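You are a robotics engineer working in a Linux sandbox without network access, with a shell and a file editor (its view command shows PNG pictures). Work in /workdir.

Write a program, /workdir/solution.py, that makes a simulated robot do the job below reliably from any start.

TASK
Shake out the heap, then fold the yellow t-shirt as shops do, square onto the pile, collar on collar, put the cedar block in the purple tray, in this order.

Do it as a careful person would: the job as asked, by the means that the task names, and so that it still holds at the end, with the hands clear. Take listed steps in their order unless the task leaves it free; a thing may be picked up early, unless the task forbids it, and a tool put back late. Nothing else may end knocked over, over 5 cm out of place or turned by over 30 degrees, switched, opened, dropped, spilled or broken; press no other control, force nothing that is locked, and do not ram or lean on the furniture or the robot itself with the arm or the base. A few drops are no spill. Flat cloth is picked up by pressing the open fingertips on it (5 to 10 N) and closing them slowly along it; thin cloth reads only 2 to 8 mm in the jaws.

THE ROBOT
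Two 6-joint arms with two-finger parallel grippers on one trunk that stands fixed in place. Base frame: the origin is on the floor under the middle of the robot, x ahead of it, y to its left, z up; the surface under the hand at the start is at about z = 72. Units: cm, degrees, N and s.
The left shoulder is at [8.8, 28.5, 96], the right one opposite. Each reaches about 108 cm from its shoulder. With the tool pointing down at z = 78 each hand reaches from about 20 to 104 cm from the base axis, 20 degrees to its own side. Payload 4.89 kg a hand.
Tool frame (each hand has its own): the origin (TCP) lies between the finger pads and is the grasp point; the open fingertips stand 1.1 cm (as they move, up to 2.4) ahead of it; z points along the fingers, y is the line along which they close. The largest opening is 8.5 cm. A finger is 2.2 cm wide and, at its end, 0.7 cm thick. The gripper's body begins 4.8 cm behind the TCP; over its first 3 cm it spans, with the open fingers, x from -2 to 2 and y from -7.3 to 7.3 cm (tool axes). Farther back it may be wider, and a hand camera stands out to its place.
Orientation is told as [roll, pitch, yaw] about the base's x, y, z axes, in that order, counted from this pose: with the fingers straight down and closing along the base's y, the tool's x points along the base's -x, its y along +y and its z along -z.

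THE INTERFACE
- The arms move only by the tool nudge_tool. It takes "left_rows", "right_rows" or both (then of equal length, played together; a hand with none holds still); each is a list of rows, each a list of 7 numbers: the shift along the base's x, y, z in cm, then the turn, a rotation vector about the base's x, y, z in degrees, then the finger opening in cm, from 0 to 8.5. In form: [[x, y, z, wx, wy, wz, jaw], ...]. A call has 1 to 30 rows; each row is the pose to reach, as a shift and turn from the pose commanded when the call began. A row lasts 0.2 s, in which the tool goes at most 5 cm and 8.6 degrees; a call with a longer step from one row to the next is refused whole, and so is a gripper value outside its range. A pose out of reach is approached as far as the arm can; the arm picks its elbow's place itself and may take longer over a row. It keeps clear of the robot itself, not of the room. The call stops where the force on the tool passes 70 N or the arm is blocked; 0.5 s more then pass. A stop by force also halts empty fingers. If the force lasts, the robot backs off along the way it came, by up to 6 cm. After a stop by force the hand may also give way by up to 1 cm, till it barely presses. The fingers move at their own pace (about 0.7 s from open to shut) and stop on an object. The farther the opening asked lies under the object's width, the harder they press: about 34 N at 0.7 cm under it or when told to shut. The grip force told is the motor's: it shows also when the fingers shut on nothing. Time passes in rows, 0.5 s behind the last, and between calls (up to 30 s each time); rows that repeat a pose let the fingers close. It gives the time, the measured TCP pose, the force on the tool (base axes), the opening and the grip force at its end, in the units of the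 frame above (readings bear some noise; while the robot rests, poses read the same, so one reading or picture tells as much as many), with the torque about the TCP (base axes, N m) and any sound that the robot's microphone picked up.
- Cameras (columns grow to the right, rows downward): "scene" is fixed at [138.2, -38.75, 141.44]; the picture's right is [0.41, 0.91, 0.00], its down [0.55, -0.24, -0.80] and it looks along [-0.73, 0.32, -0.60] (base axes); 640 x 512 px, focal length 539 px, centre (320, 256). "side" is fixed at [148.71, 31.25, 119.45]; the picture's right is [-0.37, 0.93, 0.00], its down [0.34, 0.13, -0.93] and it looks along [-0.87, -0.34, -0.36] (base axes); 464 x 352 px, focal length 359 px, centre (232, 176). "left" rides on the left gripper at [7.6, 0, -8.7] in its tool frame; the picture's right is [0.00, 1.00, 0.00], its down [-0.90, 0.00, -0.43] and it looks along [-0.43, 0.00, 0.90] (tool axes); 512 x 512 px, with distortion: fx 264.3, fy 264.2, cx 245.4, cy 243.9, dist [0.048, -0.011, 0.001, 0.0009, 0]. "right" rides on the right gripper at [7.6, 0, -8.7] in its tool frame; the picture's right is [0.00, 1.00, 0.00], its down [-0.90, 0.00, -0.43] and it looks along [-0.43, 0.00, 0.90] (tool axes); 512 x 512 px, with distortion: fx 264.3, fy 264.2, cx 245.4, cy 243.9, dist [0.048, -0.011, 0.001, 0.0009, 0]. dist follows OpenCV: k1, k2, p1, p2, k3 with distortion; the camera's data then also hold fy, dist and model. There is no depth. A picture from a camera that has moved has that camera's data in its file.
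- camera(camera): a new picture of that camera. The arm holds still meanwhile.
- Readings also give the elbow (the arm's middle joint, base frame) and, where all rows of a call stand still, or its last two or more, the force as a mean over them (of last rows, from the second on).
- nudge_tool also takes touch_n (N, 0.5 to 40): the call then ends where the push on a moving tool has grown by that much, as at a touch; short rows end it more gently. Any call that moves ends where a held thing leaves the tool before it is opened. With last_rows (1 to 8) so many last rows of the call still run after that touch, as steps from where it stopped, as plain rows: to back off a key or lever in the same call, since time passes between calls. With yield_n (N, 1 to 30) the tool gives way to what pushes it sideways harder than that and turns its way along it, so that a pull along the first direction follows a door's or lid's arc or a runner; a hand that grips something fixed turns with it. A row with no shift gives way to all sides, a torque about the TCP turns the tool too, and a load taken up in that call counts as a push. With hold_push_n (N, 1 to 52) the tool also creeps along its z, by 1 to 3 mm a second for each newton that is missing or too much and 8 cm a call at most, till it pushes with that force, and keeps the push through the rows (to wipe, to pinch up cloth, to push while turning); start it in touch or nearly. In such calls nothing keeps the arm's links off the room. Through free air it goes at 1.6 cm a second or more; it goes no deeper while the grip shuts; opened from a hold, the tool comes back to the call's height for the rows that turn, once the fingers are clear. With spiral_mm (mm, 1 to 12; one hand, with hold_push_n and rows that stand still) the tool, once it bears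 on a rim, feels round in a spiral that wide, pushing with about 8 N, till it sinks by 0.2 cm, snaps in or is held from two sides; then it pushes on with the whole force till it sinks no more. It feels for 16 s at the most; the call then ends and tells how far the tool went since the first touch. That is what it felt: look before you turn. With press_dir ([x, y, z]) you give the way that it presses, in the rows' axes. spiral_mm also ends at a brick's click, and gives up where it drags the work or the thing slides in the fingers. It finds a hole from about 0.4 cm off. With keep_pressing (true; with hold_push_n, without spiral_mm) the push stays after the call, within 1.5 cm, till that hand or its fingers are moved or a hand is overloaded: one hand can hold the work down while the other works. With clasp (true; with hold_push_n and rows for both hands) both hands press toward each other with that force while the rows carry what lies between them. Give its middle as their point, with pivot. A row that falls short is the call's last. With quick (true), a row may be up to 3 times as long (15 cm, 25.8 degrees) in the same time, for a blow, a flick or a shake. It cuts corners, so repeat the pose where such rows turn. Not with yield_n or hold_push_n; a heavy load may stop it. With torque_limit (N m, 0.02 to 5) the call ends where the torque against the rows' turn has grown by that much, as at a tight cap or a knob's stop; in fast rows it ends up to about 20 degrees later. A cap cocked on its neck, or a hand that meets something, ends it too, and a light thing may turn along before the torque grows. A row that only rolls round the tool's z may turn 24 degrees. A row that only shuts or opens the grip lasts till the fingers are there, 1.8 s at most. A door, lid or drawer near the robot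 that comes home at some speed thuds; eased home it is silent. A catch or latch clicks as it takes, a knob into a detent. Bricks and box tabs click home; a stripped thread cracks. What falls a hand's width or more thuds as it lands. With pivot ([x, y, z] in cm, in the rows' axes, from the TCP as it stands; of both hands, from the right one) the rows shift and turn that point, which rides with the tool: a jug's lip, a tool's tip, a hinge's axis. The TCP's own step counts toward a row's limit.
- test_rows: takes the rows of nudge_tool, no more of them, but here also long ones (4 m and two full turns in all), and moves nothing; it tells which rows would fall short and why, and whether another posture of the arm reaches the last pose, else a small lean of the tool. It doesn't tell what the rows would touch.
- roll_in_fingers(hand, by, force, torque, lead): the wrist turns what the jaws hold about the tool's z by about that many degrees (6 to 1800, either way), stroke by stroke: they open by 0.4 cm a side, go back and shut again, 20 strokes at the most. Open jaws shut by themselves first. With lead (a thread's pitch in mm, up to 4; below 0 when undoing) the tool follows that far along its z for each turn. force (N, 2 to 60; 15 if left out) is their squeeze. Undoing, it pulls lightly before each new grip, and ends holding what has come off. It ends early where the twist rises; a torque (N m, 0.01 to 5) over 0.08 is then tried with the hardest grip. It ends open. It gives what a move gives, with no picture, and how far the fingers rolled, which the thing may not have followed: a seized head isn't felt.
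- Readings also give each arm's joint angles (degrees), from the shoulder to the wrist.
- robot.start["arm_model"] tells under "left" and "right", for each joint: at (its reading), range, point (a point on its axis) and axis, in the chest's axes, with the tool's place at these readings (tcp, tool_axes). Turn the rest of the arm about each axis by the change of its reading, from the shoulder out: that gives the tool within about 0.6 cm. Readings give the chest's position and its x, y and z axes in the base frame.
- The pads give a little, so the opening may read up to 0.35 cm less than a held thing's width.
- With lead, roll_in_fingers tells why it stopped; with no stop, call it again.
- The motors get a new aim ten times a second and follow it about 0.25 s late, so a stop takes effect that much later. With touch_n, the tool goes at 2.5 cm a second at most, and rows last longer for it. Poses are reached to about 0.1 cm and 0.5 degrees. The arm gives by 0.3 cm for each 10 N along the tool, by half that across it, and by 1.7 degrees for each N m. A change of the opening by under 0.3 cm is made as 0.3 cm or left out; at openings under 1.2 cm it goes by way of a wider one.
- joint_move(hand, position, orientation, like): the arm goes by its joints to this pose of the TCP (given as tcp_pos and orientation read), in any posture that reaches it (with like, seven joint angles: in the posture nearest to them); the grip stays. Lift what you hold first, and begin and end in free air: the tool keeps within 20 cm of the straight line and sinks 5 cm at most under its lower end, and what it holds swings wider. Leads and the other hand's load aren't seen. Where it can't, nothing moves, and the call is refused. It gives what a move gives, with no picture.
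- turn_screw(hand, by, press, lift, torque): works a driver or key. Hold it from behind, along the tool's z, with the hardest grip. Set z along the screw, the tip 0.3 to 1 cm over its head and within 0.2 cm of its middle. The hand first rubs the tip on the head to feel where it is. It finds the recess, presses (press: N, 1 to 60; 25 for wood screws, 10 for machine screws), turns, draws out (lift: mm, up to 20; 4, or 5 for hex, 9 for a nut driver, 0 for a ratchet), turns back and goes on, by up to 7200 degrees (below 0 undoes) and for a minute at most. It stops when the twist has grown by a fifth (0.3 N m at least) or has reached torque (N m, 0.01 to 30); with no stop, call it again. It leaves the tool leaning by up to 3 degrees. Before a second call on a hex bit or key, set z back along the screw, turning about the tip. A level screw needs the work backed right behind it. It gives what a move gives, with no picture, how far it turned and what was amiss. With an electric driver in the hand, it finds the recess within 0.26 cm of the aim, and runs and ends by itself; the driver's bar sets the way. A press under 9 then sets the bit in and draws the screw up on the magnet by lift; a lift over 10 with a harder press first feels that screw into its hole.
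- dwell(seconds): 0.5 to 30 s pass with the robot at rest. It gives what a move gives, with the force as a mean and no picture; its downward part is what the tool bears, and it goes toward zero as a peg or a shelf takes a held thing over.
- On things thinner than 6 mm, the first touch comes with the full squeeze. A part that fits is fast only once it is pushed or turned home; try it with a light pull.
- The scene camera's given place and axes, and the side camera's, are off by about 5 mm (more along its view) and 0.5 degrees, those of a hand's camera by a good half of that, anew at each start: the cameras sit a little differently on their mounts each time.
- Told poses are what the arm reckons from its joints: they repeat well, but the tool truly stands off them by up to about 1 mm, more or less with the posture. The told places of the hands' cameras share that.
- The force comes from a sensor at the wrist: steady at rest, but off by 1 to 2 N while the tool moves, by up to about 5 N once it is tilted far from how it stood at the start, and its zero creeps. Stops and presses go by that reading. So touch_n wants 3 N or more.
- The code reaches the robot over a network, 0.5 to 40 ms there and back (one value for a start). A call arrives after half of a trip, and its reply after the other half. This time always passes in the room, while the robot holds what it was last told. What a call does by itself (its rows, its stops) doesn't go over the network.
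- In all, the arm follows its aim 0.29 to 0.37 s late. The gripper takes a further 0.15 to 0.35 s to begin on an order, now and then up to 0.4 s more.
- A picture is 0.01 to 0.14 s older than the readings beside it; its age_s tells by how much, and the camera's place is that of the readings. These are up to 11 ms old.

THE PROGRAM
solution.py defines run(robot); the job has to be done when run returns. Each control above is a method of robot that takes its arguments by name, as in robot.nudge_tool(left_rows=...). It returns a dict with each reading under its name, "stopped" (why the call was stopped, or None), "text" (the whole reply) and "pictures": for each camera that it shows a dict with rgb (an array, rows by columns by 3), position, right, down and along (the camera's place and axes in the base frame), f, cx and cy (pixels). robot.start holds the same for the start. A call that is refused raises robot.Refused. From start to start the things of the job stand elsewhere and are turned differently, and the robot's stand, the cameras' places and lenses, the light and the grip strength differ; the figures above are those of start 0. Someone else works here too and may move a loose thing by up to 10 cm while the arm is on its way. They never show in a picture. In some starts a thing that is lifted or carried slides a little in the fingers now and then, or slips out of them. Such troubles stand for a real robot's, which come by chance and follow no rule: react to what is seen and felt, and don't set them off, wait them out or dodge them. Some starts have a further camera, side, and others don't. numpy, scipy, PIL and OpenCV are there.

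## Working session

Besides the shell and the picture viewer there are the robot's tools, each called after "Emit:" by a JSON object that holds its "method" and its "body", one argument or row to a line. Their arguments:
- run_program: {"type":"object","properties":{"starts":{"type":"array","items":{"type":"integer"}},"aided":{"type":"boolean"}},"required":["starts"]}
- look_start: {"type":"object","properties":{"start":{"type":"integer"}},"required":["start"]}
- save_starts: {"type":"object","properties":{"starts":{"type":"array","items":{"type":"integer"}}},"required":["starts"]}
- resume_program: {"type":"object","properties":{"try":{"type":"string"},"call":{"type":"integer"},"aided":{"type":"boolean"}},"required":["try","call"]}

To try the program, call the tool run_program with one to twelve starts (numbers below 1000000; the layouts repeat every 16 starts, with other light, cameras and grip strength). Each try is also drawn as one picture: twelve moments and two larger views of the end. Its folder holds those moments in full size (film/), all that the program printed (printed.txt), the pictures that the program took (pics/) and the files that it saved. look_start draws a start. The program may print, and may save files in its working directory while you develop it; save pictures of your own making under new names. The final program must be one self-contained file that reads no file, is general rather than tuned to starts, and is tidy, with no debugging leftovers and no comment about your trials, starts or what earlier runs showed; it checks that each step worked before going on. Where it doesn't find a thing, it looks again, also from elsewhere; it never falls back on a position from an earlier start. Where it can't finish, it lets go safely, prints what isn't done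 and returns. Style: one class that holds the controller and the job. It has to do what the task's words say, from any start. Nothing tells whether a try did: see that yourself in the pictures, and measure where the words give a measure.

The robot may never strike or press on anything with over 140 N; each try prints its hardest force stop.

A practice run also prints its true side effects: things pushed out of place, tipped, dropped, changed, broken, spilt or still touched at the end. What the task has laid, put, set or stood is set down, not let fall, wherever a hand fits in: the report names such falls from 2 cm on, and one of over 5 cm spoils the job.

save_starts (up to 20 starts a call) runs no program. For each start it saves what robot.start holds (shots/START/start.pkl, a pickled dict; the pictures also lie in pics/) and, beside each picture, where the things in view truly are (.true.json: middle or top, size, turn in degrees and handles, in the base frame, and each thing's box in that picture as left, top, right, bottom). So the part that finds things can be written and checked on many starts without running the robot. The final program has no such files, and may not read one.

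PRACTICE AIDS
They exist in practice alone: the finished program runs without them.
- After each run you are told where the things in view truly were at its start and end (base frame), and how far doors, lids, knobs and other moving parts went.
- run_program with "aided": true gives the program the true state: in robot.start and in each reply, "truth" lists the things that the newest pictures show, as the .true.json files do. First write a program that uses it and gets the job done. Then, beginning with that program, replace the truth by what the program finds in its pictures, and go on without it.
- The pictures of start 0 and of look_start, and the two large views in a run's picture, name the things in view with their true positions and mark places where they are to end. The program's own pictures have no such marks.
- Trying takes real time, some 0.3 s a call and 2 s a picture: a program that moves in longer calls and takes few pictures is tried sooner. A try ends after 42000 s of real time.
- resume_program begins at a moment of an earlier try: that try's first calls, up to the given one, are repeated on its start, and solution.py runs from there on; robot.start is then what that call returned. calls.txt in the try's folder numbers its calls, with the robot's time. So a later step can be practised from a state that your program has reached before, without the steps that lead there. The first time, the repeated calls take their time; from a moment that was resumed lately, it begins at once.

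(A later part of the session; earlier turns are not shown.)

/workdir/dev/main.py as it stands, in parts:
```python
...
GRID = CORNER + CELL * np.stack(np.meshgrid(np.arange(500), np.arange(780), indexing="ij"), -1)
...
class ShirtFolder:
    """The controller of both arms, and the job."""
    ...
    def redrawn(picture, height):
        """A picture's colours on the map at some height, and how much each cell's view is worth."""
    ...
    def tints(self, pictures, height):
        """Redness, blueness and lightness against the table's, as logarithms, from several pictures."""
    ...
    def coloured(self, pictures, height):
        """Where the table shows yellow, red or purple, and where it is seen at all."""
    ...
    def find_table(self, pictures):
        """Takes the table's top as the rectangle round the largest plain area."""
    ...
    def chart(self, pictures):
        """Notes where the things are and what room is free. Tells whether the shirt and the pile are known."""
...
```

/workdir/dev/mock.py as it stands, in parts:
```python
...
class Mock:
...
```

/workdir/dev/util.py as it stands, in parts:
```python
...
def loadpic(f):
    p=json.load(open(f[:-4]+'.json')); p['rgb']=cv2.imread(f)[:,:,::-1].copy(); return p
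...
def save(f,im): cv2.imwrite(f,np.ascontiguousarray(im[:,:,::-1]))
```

```bash
cd /workdir/dev && cat > t18.py <<'E'
from mock import *
from util import *
ims=[]
for k in map(int,sys.argv[2:]):
    d=f'/workdir/runs/{sys.argv[1]}_start{k}'
    fs=[f for f in sorted(glob.glob(d+'/pics/*.png')) if '000_' not in f]
    pics=[loadpic(f) for f in fs[:4]]
    r=Mock(k%16); b=ShirtFolder(r)
    ok=b.find_table(pics); t=GRID[b.table]; print(k,ok,t.min(0),t.max(0), b.chart(pics), b.pile)
    for p in pics:
        rgb,w=b.redrawn(p,0); tones=rgb[b.table&(w>0)]; m=np.median(tones,0); print('  ',m,np.log(m[::2]/m[1]).round(2).tolist(), len(tones))
    m=b.coloured(pics,1.5); red,blue,light=b.tints(pics,1.5)
    v=np.zeros((*GRID.shape[:2],3),np.uint8); v[b.table]=90; v[m['yellow']]=(255,255,0); v[m['red']]=(255,0,0); v[m['purple']]=(160,0,255)
    t=np.clip(np.dstack([red*200+128,np.nan_to_num(light)*100+128,blue*200+128]),0,255).astype(np.uint8)
    ims+=[cv2.resize(p['rgb'],(400,400)) for p in pics[:2]]+[cv2.resize(x[::-1,::-1].copy(),(624,400)) for x in (v,t)]
save('o.png',np.vstack([np.hstack(ims[i:i+4]) for i in range(0,len(ims),4)]))
E
python t18.py 019 56 60 55
```

```text
56 True [ 30.2 -30.2] [108.2  57. ] False None
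   [173. 146. 110.] [0.17000000178813934, -0.2800000011920929] 86557
   [210. 115.  67.] [0.6000000238418579, -0.5400000214576721] 63604
   [154. 131. 100.] [0.1599999964237213, -0.27000001072883606] 77846
   [237. 132.  78.] [0.5899999737739563, -0.5299999713897705] 64537
60 True [ 30.  -30.8] [107.8  52.2] False None
   [195. 175. 140.] [0.10999999940395355, -0.2199999988079071] 82972
   [246. 151.  96.] [0.49000000953674316, -0.44999998807907104] 64105
   [198. 178. 144.] [0.10999999940395355, -0.20999999344348907] 72628
   [256. 159. 103.] [0.47999998927116394, -0.4300000071525574] 63182
55 True [ 29.2 -72. ] [107.5  51.8] True [ 78.9 -41.    0. ]
   [223. 191. 145.] [0.15000000596046448, -0.2800000011920929] 84792
   [192. 164. 127.] [0.1599999964237213, -0.25999999046325684] 104266
   [232. 201. 155.] [0.14000000059604645, -0.25999999046325684] 78698
   [193. 168. 131.] [0.14000000059604645, -0.25] 99398
```

View /workdir/dev/o.png

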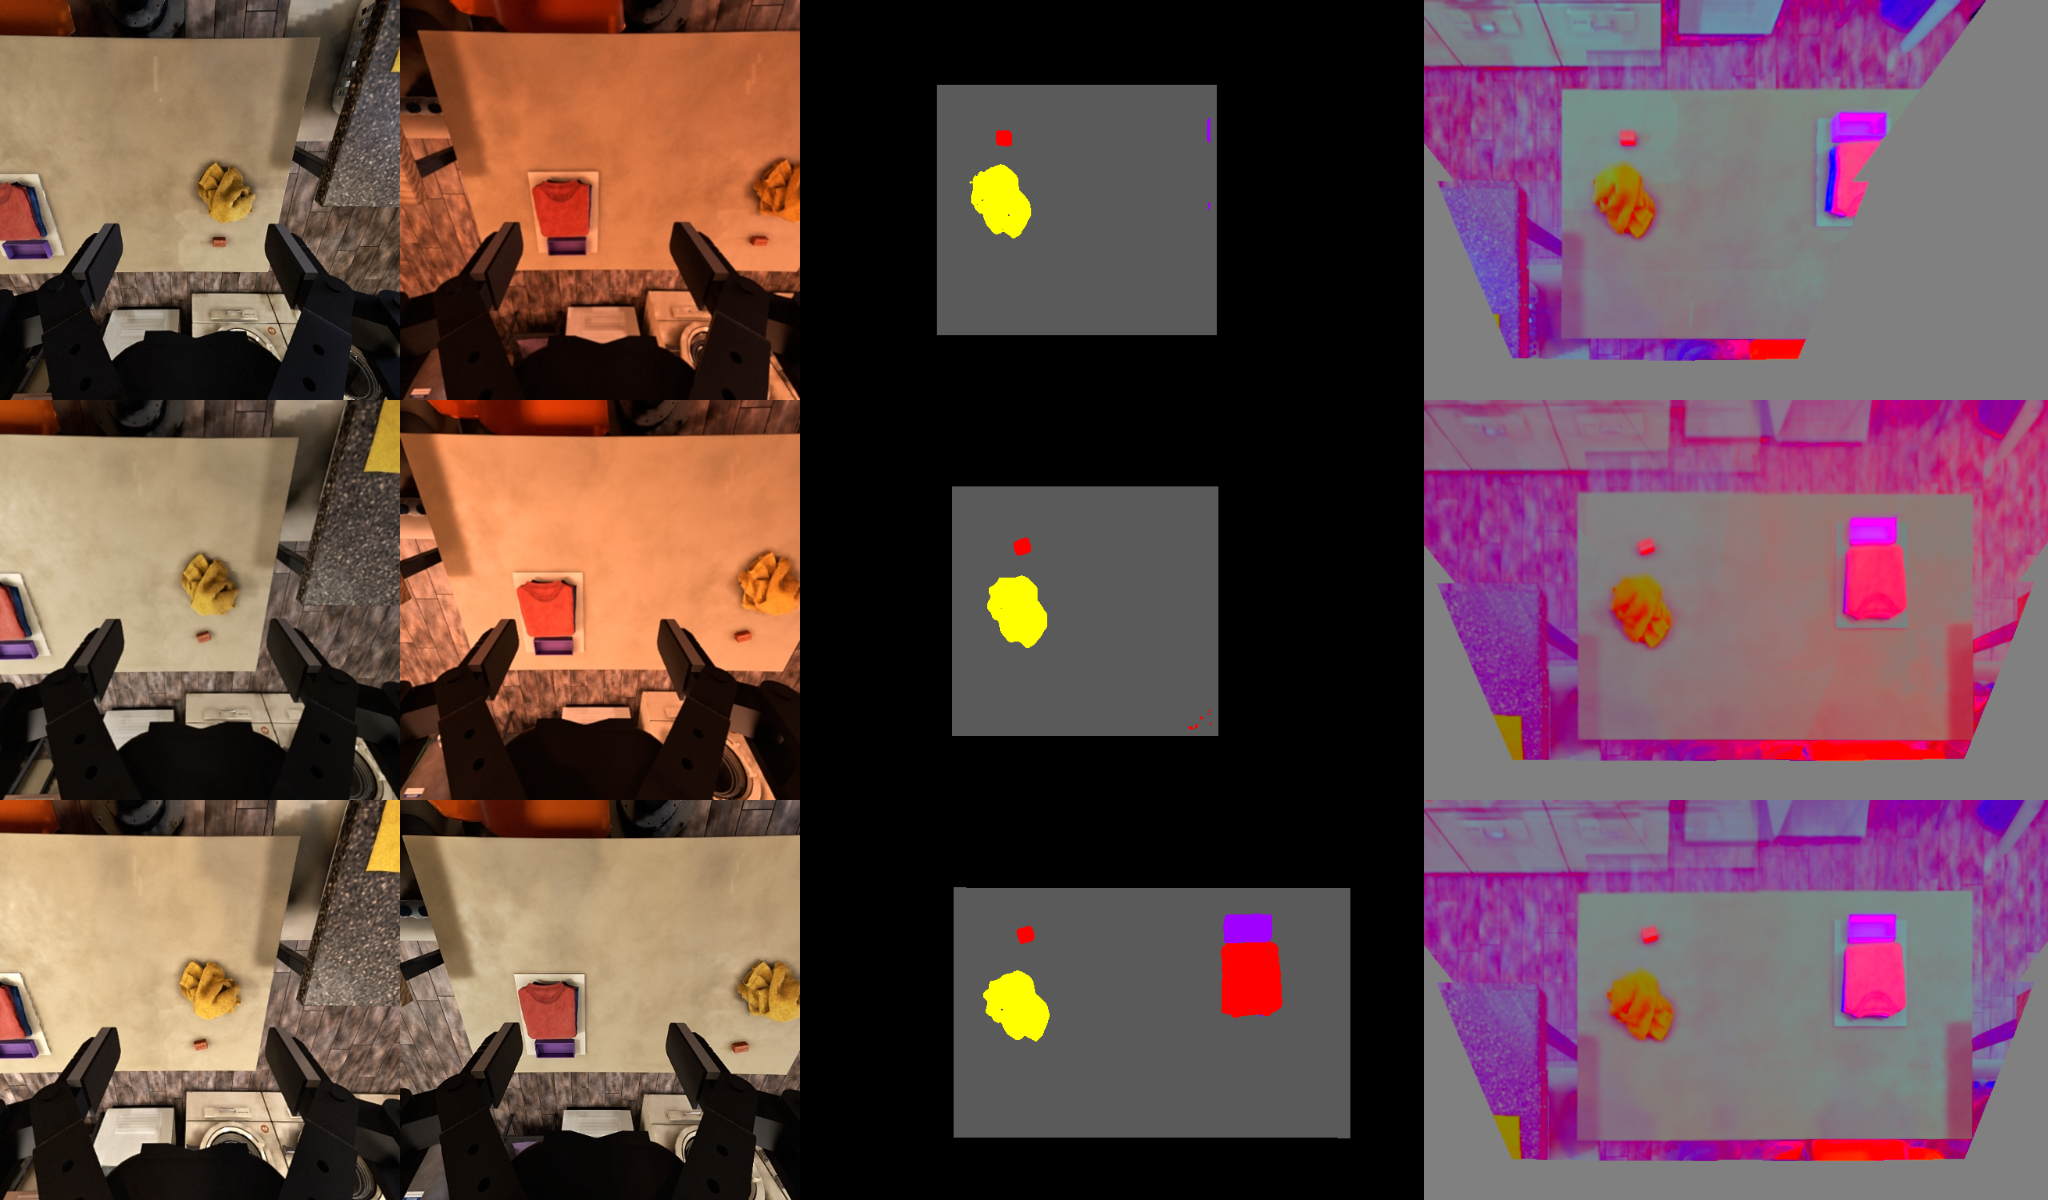

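```bash
cd /workdir && wc -l dev/main.py && sed -n 1,420p dev/main.py
```

```text
1152 dev/main.py
"""Shakes out a t-shirt, folds it as shops do, lays it on the pile and puts the block in the tray."""
import itertools

import cv2
import numpy as np
from scipy import ndimage, optimize
from scipy.spatial.transform import Rotation

HANDS = ("left", "right")
SIDE = {"left": 1.0, "right": -1.0}
OTHER = {"left": "right", "right": "left"}
BASE = {hand: np.array([6.0, 42.0 * SIDE[hand], 96.0]) for hand in HANDS}
TABLE = 72.0
AHEAD = np.array([1.0, 0.0])
UP = np.array([0.0, 0.0, 1.0])
TOOL_DOWN = np.diag([-1.0, 1.0, -1.0])

# A pose is a vector: the point between the fingertips, the yaw, the wrist's lean (x, y) and the opening.
TIP, XY, YAW, LEAN, JAW = slice(0, 3), slice(0, 2), 3, slice(4, 6), 6

# Pictures are redrawn on a level map of the room.
CELL = 0.25
CORNER = np.array([10.0, -95.0])
GRID = CORNER + CELL * np.stack(np.meshgrid(np.arange(500), np.arange(780), indexing="ij"), -1)

# Half of the flat shirt's outline, as (along from the hem, across from the middle).
SHIRT = np.array([(0, 0), (0, 15.5), (25, 16), (25.2, 18), (29, 19.8), (34, 18.8), (37, 15), (38, 13),
                  (41.6, 6.5), (42.8, 5.2), (41.8, 2.5), (41.6, 0)])
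FLAT = np.vstack([SHIRT, SHIRT[-2:0:-1] * (1, -1)])
LENGTH = SHIRT[:, 0].max()
HEM = 2 * SHIRT[1, 1]
PILE = 4.7
TRAY = (14.6, 7.2)
APPROACH = 12.0
ROUNDS = 9


def unit(v):
    v = np.asarray(v, float)
    return v / (np.linalg.norm(v, axis=-1, keepdims=True) + 1e-9)


def across(v):
    """The level vector turned a quarter to the left."""
    return np.array([-v[1], v[0]])


def heading(v):
    return float(np.degrees(np.arctan2(v[1], v[0])))


def direction(angle):
    return np.array([np.cos(np.radians(angle)), np.sin(np.radians(angle))])


def nearest(angle, to, period=360.0):
    """The angle, shifted by whole periods as near as can be to another."""
    return to + (angle - to + period / 2) % period - period / 2


def pose(xy, height, yaw=0.0, lean=(0.0, 0.0), jaw=0.0):
    return np.array([xy[0], xy[1], TABLE + height, yaw, lean[0], lean[1], jaw], float)


def shifted(p, xy=(0.0, 0.0), up=0.0, jaw=None):
    p = p + [xy[0], xy[1], up, 0, 0, 0, 0]
    if jaw is not None:
        p[JAW] = jaw
    return p


def rotation(p):
    return Rotation.from_rotvec([-p[5], p[4], 0.0], degrees=True) * Rotation.from_rotvec(UP * p[YAW], degrees=True)


def backward(p):
    """The unit vector from the fingertips to the wrist."""
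    tilt = np.radians(np.hypot(p[4], p[5]))
    return np.append(unit(p[LEAN]) * np.sin(tilt), np.cos(tilt))


def tcp(p):
    finger = np.sqrt(5.7 ** 2 - (max(p[JAW], 1.0) / 2 - 0.5) ** 2) - 3.2
    return p[TIP] + backward(p) * finger


def cells(points):
    """Map coordinates of level points, for sampling."""
    return np.moveaxis((np.asarray(points) - CORNER) / CELL, -1, 0)


def sample(image, points):
    return ndimage.map_coordinates(image, cells(points), order=1, mode="nearest")


def resampled(ring, step):
    """Evenly spaced points round a closed outline."""
    ring = np.vstack([ring, ring[:1]])
    run = np.append(0.0, np.cumsum(np.linalg.norm(np.diff(ring, axis=0), axis=1)))
    stops = np.linspace(0.0, run[-1], max(int(run[-1] / step), 8), endpoint=False)
    return np.stack([np.interp(stops, run, ring[:, k]) for k in (0, 1)], 1)


def outline(mask):
    """The outline of a region, counter-clockwise, a point every 0.4 cm."""
    rings = cv2.findContours(mask.astype(np.uint8), cv2.RETR_EXTERNAL, cv2.CHAIN_APPROX_NONE)[0]
    ring = CORNER + CELL * max(rings, key=len)[:, 0, ::-1]
    if cv2.contourArea(ring.astype(np.float32), oriented=True) < 0:
        ring = ring[::-1]
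    return resampled(ndimage.gaussian_filter1d(ring, 1.0, axis=0, mode="wrap"), 0.4)


def regions(mask, least, most=np.inf):
    """The connected regions with an area between two bounds (square cm), the largest first."""
    labels, _ = ndimage.label(mask)
    areas = np.bincount(labels.ravel())[1:] * CELL ** 2
    return [ndimage.binary_fill_holes(labels == k + 1) for k in np.argsort(-areas) if least <= areas[k] <= most]


def rectangle(mask):
    """A region's middle, its long axis, its length and its width."""
    box = cv2.boxPoints(cv2.minAreaRect(GRID[mask].astype(np.float32))).astype(float)
    short, long = sorted((box[1] - box[0], box[2] - box[1]), key=np.linalg.norm)
    return box.mean(0), unit(long), np.linalg.norm(long), np.linalg.norm(short)


def hull(mask):
    filled = np.zeros(mask.shape, np.uint8)
    cv2.fillConvexPoly(filled, cv2.convexHull(cv2.findNonZero(mask.astype(np.uint8))), 1)
    return filled > 0


def depth_in(mask):
    """How far each cell lies inside a region (cm)."""
    return cv2.distanceTransform(mask.astype(np.uint8), cv2.DIST_L2, cv2.DIST_MASK_PRECISE) * CELL


def placed(frame, points):
    """Points given as (along, across) in a frame (x, y, heading), on the table."""
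    along = direction(frame[2])
    return frame[:2] + np.asarray(points, float) @ np.array([along, across(along)])


def local(frame, points):
    along = direction(frame[2])
    return (points - frame[:2]) @ np.array([along, across(along)]).T


class Setback(Exception):
    """A step did not work."""


class ShirtFolder:
    """The controller of both arms, and the job."""

    def __init__(self, robot):
        self.robot = robot
        self.state = robot.start
        self.aim = {hand: self.measured(hand, pose(AHEAD, 0, jaw=min(self.width(hand), 8.5))) for hand in HANDS}
        self.table = (np.abs(GRID[..., 0] - 68) < 18) & (np.abs(GRID[..., 1]) < 25)
        self.room = self.pile = self.size = self.tray = self.block = self.shirt = None
        self.piled = False

    # ---- the arms

    def width(self, hand):
        return self.state[hand + "_grip_width"]

    def force(self, hand):
        return np.array(self.state[hand + "_contact_force"], float)

    def measured(self, hand, like):
        """The hand's pose as it reads, with the opening of another pose and its yaw near that one's."""
        turn = Rotation.from_euler("xyz", self.state[hand + "_orientation"], degrees=True)
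        axis = turn.apply(UP)
        p = pose(AHEAD, 0, lean=unit(axis[:2]) * np.degrees(np.arccos(min(axis[2], 1.0))), jaw=like[JAW])
        p[YAW] = nearest((rotation(p).inv() * turn).as_rotvec(degrees=True)[2], like[YAW])
        p[TIP] += self.state[hand + "_tcp_pos"] - tcp(p)
        return p

    @staticmethod
    def joints(hand, p):
        """The arm's wrist, the knuckle before it, its plane's normal and its span from the base."""
        tool = -backward(p)
        wrist = tcp(p) - 24.2 * tool
        flat = (wrist - BASE[hand])[:2]
        angle = heading(flat) + SIDE[hand] * np.degrees(np.arcsin(min(1.0, 13.4 / np.linalg.norm(flat))))
        left = np.append(across(direction(angle)), 0.0)
        knuckle = wrist - 10.0 * unit(np.cross(tool, left))
        return wrist, knuckle, left, knuckle + 13.4 * SIDE[hand] * left - BASE[hand]

    def spare(self, hand, p):
        """How much reach the arm has left (cm)."""
        return 81.6 - np.linalg.norm(self.joints(hand, p)[3])

    def twist(self, hand, p):
        """The angle of the arm's last joint."""
        wrist, knuckle, left, _ = self.joints(hand, p)
        link, facing = unit(wrist - knuckle), rotation(p).apply([1.0, 0.0, 0.0])
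        angle = np.degrees(np.arctan2(np.cross(link, facing) @ backward(p), link @ facing))
        return nearest(angle, p[YAW] - heading(left) + 90)

    def links(self, hand, p):
        """The arm as a chain of balls: their middles and radii."""
        wrist, knuckle, left, span = self.joints(hand, p)
        base, inward, link = BASE[hand], -SIDE[hand] * left, unit(wrist - knuckle)
        length = np.linalg.norm(span)
        along = np.clip((length ** 2 + 42.5 ** 2 - 39.2 ** 2) / (2 * length), -42.5, 42.5)
        elbow = base + unit(span) * along + np.cross(unit(span), left) * np.sqrt(42.5 ** 2 - along ** 2)
        lens_side, closing, tool = (rotation(p).as_matrix() @ TOOL_DOWN).T
        palm = tcp(p) - 7.5 * tool
        spread = closing * (1.5 + 0.42 * p[JAW])
        lens = palm + 7.6 * lens_side - 2.5 * tool
        parts = [(base + 13.8 * inward, elbow + 13.8 * inward, 6.0), (elbow, base + span, 5.0),
                 (base + span, knuckle + inward, 5.0), (knuckle - link, wrist + link, 5.0),
                 (wrist - tool, palm - 3 * tool, 4.8), (palm - spread, palm + spread, 2.6),
                 (lens, lens - 2 * tool, 4.2), (palm, p[TIP] - 1.5 * tool, 1.5 + 0.4 * p[JAW])]
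        steps = np.linspace(0, 1, 12)[:, None]
        return np.vstack([a + steps * (b - a) for a, b, _ in parts]), np.repeat([r for *_, r in parts], len(steps))

    def gap(self, poses):
        """The least gap between the two arms (cm)."""
        (p, r), (q, s) = (self.links(hand, poses[hand]) for hand in HANDS)
        return float((np.linalg.norm(p[:, None] - q[None], axis=2) - r[:, None] - s[None]).min())

    def margin(self, ways):
        """How well the arms can follow their ways together; below 0 they can't."""
        worst = np.inf
        for left, right in zip(ways["left"], ways["right"]):
            poses = {"left": left, "right": right}
            worst = min(worst, self.gap(poses))
            for hand, p in poses.items():
                worst = min(worst, 20 * self.spare(hand, p), (168 - abs(self.twist(hand, p))) / 2)
        return worst

    def reaching(self, hand, p, toward=None, reserve=0.6):
        """The pose, leant toward the arm's base no more than it needs to keep some reach in reserve."""
        if self.spare(hand, p) >= reserve:
            return p
        toward = unit(BASE[hand][:2] - p[XY]) if toward is None else toward
        leant = p.copy()
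        leant[LEAN] = 68.0 * toward
        low, high = 0.0, 1.0
        for _ in range(7):
            share = (low + high) / 2
            low, high = (low, share) if self.spare(hand, p + share * (leant - p)) >= reserve else (share, high)
        return p + high * (leant - p)

    def play(self, paths, **options):
        """Plays one pose a row, and tells whether the hands got to the end."""
        count = max(len(path) for path in paths.values())
        for first in range(0, count, 30):
            rows, ends = {}, {}
            for hand, path in paths.items():
                part = (path + [path[-1]] * (count - len(path)))[first:first + 30]
                origin, undo = tcp(self.aim[hand]), rotation(self.aim[hand]).inv()
                rows[hand + "_rows"] = [np.r_[tcp(p) - origin, (rotation(p) * undo).as_rotvec(degrees=True),
                                              np.clip(p[JAW], 0.0, 8.5)].tolist() for p in part]
                ends[hand] = part[-1]
            self.state = self.robot.nudge_tool(**rows, **options)
            self.odd()  # dev
            found = {hand: self.measured(hand, end) for hand, end in ends.items()}
            arrived = not self.state["stopped"] and all(
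                np.linalg.norm(found[hand][TIP] - end[TIP]) < 1.8 and np.abs(found[hand] - end)[3:6].max() < 7
                for hand, end in ends.items())
            self.aim.update(ends if arrived else found)
            if not arrived:
                return False
        return True

    def rows(self, ways, step=4.8, turn=8.3):
        """Cuts the hands' ways (poses or lists of poses, passed together) into rows."""
        ways = {hand: way if isinstance(way, list) else [way] for hand, way in ways.items()}
        paths = {hand: [self.aim[hand]] for hand in ways}
        for k in range(max(len(way) for way in ways.values())):
            legs = {hand: (paths[hand][-1], way[min(k, len(way) - 1)]) for hand, way in ways.items()}
            for count in itertools.count(1):
                if all(self.short(a, b, count, step, turn) for a, b in legs.values()):
                    break
            for hand, (a, b) in legs.items():
                paths[hand] += list(np.linspace(a, b, count + 1)[1:])
        return {hand: path[1:] for hand, path in paths.items()}

    @staticmethod
    def short(a, b, count, step, turn):
        """Whether so many rows from one pose to another each keep within a shift and a turn."""
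        if np.linalg.norm((b - a)[TIP]) > count * step:
            return False
        poses = np.linspace(a, b, count + 1)
        return all(np.linalg.norm(tcp(q) - tcp(p)) <= step
                   and np.degrees((rotation(q) * rotation(p).inv()).magnitude()) <= turn
                   for p, q in zip(poses, poses[1:]))

    def move(self, ways, step=4.8, turn=8.3):
        """Takes the hands along their ways, leaning them where their reach needs it."""
        paths = {hand: [p if self.spare(hand, p) > 0.2 else self.reaching(hand, p) for p in path]
                 for hand, path in self.rows(ways, step, turn).items()}
        for _ in range(4):
            if self.play(self.rows(paths, 4.95, 8.55)):
                return
            if self.state["stopped"]:
                break
            apart = sum(np.linalg.norm(np.array(path)[:, TIP] - self.aim[hand][TIP], axis=1)
                        for hand, path in paths.items())
            paths = {hand: path[min(np.argmin(apart) + 2, len(path) - 1):] for hand, path in paths.items()}
        raise Setback("an arm was held up: %s" % (self.state["stopped"] or "out of reach"))

    @staticmethod
    def rest(hand):
        return pose((42.0, 42.0 * SIDE[hand]), 30.0, jaw=4.0)

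    def travel(self, goals, height=16.0):
        """Takes the hands to their goals over the things on the table and clear of each other."""
        goals = {**self.aim, **goals}

        def raised(poses):
            return {hand: self.reaching(hand, shifted(p, up=max(0.0, TABLE + height - p[2])))
                    for hand, p in poses.items()}

        start, end = raised(self.aim), raised(goals)
        rest = {hand: self.rest(hand) for hand in HANDS}
        detours = [[]] + [[{**start, hand: end[hand]}] for hand in HANDS]
        detours += [[{**start, hand: rest[hand]}, {**end, hand: rest[hand]}] for hand in HANDS]
        detours += [[{**start, first: rest[first]}, rest, {**rest, last: end[last]}]
                    for first in HANDS for last in HANDS]
        choices = []
        for detour in detours:
            stops = [start, *detour, end]
            ways = {hand: [self.reaching(hand, p) for a, b in zip(stops, stops[1:])
                           for p in np.linspace(a[hand], b[hand], 6)[1:]] for hand in HANDS}
            choices.append((min(self.gap(dict(zip(HANDS, pair))) for pair in zip(*ways.values())), stops))
            if choices[-1][0] >= min(1.0, self.gap(start) - 0.1, self.gap(end) - 0.1):
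                break
        stops = [self.aim, *max(choices, key=lambda choice: choice[0])[1], goals]
        stops = [b for a, b in zip(stops, stops[1:]) if any(np.abs(a[h] - b[h]).max() > 0.05 for h in HANDS)]
        if stops:
            self.move({hand: [stop[hand] for stop in stops] for hand in HANDS})

    # ---- the eyes

    @staticmethod
    def redrawn(picture, height):
        """A picture's colours on the map at some height, and how much each cell's view is worth."""
        rays = np.dstack([GRID, np.full(GRID.shape[:2], TABLE + height)]) - picture["position"]
        axes = np.array([picture["right"], picture["down"], picture["along"]])
        x, y, depth = np.moveaxis((rays @ axes.T).astype(np.float32), -1, 0)
        x, y = (np.clip(c / np.maximum(depth, 1e-3), -1.5, 1.5) for c in (x, y))
        k1, k2, p1, p2, k3 = picture.get("dist", np.zeros(5))
        r2 = x * x + y * y
        gain = 1 + r2 * (k1 + r2 * (k2 + r2 * k3))
        u = (x * gain + 2 * p1 * x * y + p2 * (r2 + 2 * x * x)) * picture["f"] + picture["cx"]
        v = (y * gain + p1 * (r2 + 2 * y * y) + 2 * p2 * x * y) * picture.get("fy", picture["f"]) + picture["cy"]
        past_fingers = (y < 0.1) | ((np.abs(x) < 0.26) & (y < 0.5))
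        seen = (depth > 1) & (u > 1) & (u < picture["rgb"].shape[1] - 2) & (v > 1) & past_fingers
        rgb = cv2.remap(picture["rgb"], u.astype(np.float32), v.astype(np.float32), cv2.INTER_LINEAR)
        return rgb.astype(np.float32) + 4, seen * (2500 / (np.maximum(depth, 1) ** 2 * (1 + r2))) ** 3

    def tints(self, pictures, height):
        """Redness, blueness and lightness against the table's, as logarithms, from several pictures."""
        total, weights = 0.0, 1e-9
        for picture in pictures:
            rgb, weight = self.redrawn(picture, height)
            tones = rgb[self.table & (weight > 0)][::7]
            red, blue = np.log(tones[:, ::2] / tones[:, 1:2]).T
            tones = tones[(np.abs(red - 0.1) < 0.2) & (np.abs(blue + 0.22) < 0.22)]
            if len(tones):
                total = total + rgb / np.median(tones, axis=0) * weight[..., None]
                weights = weights + weight
        if np.ndim(weights) == 0:
            raise Setback("the table is not in view")
        rgb = np.log(cv2.GaussianBlur((total + 1e-9) / weights[..., None], (0, 0), 0.7))
        return rgb[..., 0] - rgb[..., 1], rgb[..., 2] - rgb[..., 1], np.where(weights > 1e-8, rgb[..., 1], np.nan)

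    def coloured(self, pictures, height):
        """Where the table shows yellow, red or purple, and where it is seen at all."""
        red, blue, light = self.tints(pictures, height)
        inside = depth_in(self.table) > 2.0
        masks = {"yellow": (blue < -0.33) & (red < 0.2 - 0.35 * blue) & (depth_in(~self.table) < 4.0),
                 "red": (red > 0.2) & (red > 0.15 - 0.45 * blue) & (blue < 0.3) & inside,
                 "purple": (blue > 0.35) & (red > 0.0) & inside}
        return {"seen": ~np.isnan(light), **{name: ndimage.binary_opening(mask) for name, mask in masks.items()}}

    def pictures(self, hands=HANDS):
        return [self.robot.camera(camera=hand)["pictures"][hand] for hand in hands]

    def viewpoint(self, hand, spot, distance):
        """A pose from which the hand's camera looks down on a spot, as steeply as the arm can."""
        home = unit(BASE[hand][:2] - spot)
        for lean in range(0, 50, 5):
            p = pose(spot - 0.04 * distance * AHEAD + home * (distance - 10) * np.sin(np.radians(lean)),
                     (distance - 10) * np.cos(np.radians(lean)), lean=home * lean, jaw=8.5)
            if self.spare(hand, p) > 0.6:
                break
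        return p

    def look(self, spot, distance=52.0):
        """Pictures of a spot from both hands, side by side over it."""
        spot = np.clip(spot, (45.0, -25.0), (78.0, 25.0))
        self.travel({hand: self.viewpoint(hand, spot + (0.0, 14.0 * SIDE[hand]), distance) for hand in HANDS})
        return self.pictures()

    def look_closely(self, hand, spot, distance):
        """A picture of a spot from one hand, with the other at rest."""
        self.travel({hand: self.viewpoint(hand, spot, distance), OTHER[hand]: self.rest(OTHER[hand])})
        return self.pictures([hand])

    def survey(self):
        """Finds the table and the things on it, from further places if the first don't show them."""
        pictures = []
        for x, y, lean in ((48, 26, 0), (48, 26, -30), (42, 42, 10), (58, 42, -15)):
            self.travel({hand: pose((x, y * SIDE[hand]), 54.0, lean=(lean, 0), jaw=8.5) for hand in HANDS})
            pictures += self.pictures()
            if len(pictures) >= 4 and (self.pile is not None or self.find_table(pictures)) and self.chart(pictures):
                return
        raise Setback("the shirt or the pile is not to be seen")

    def find_table(self, pictures):
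        """Takes the table's top as the rectangle round the largest plain area."""
        red, blue, light = self.tints(pictures, 0.0)
        light = np.nan_to_num(light, nan=-9.0)
```

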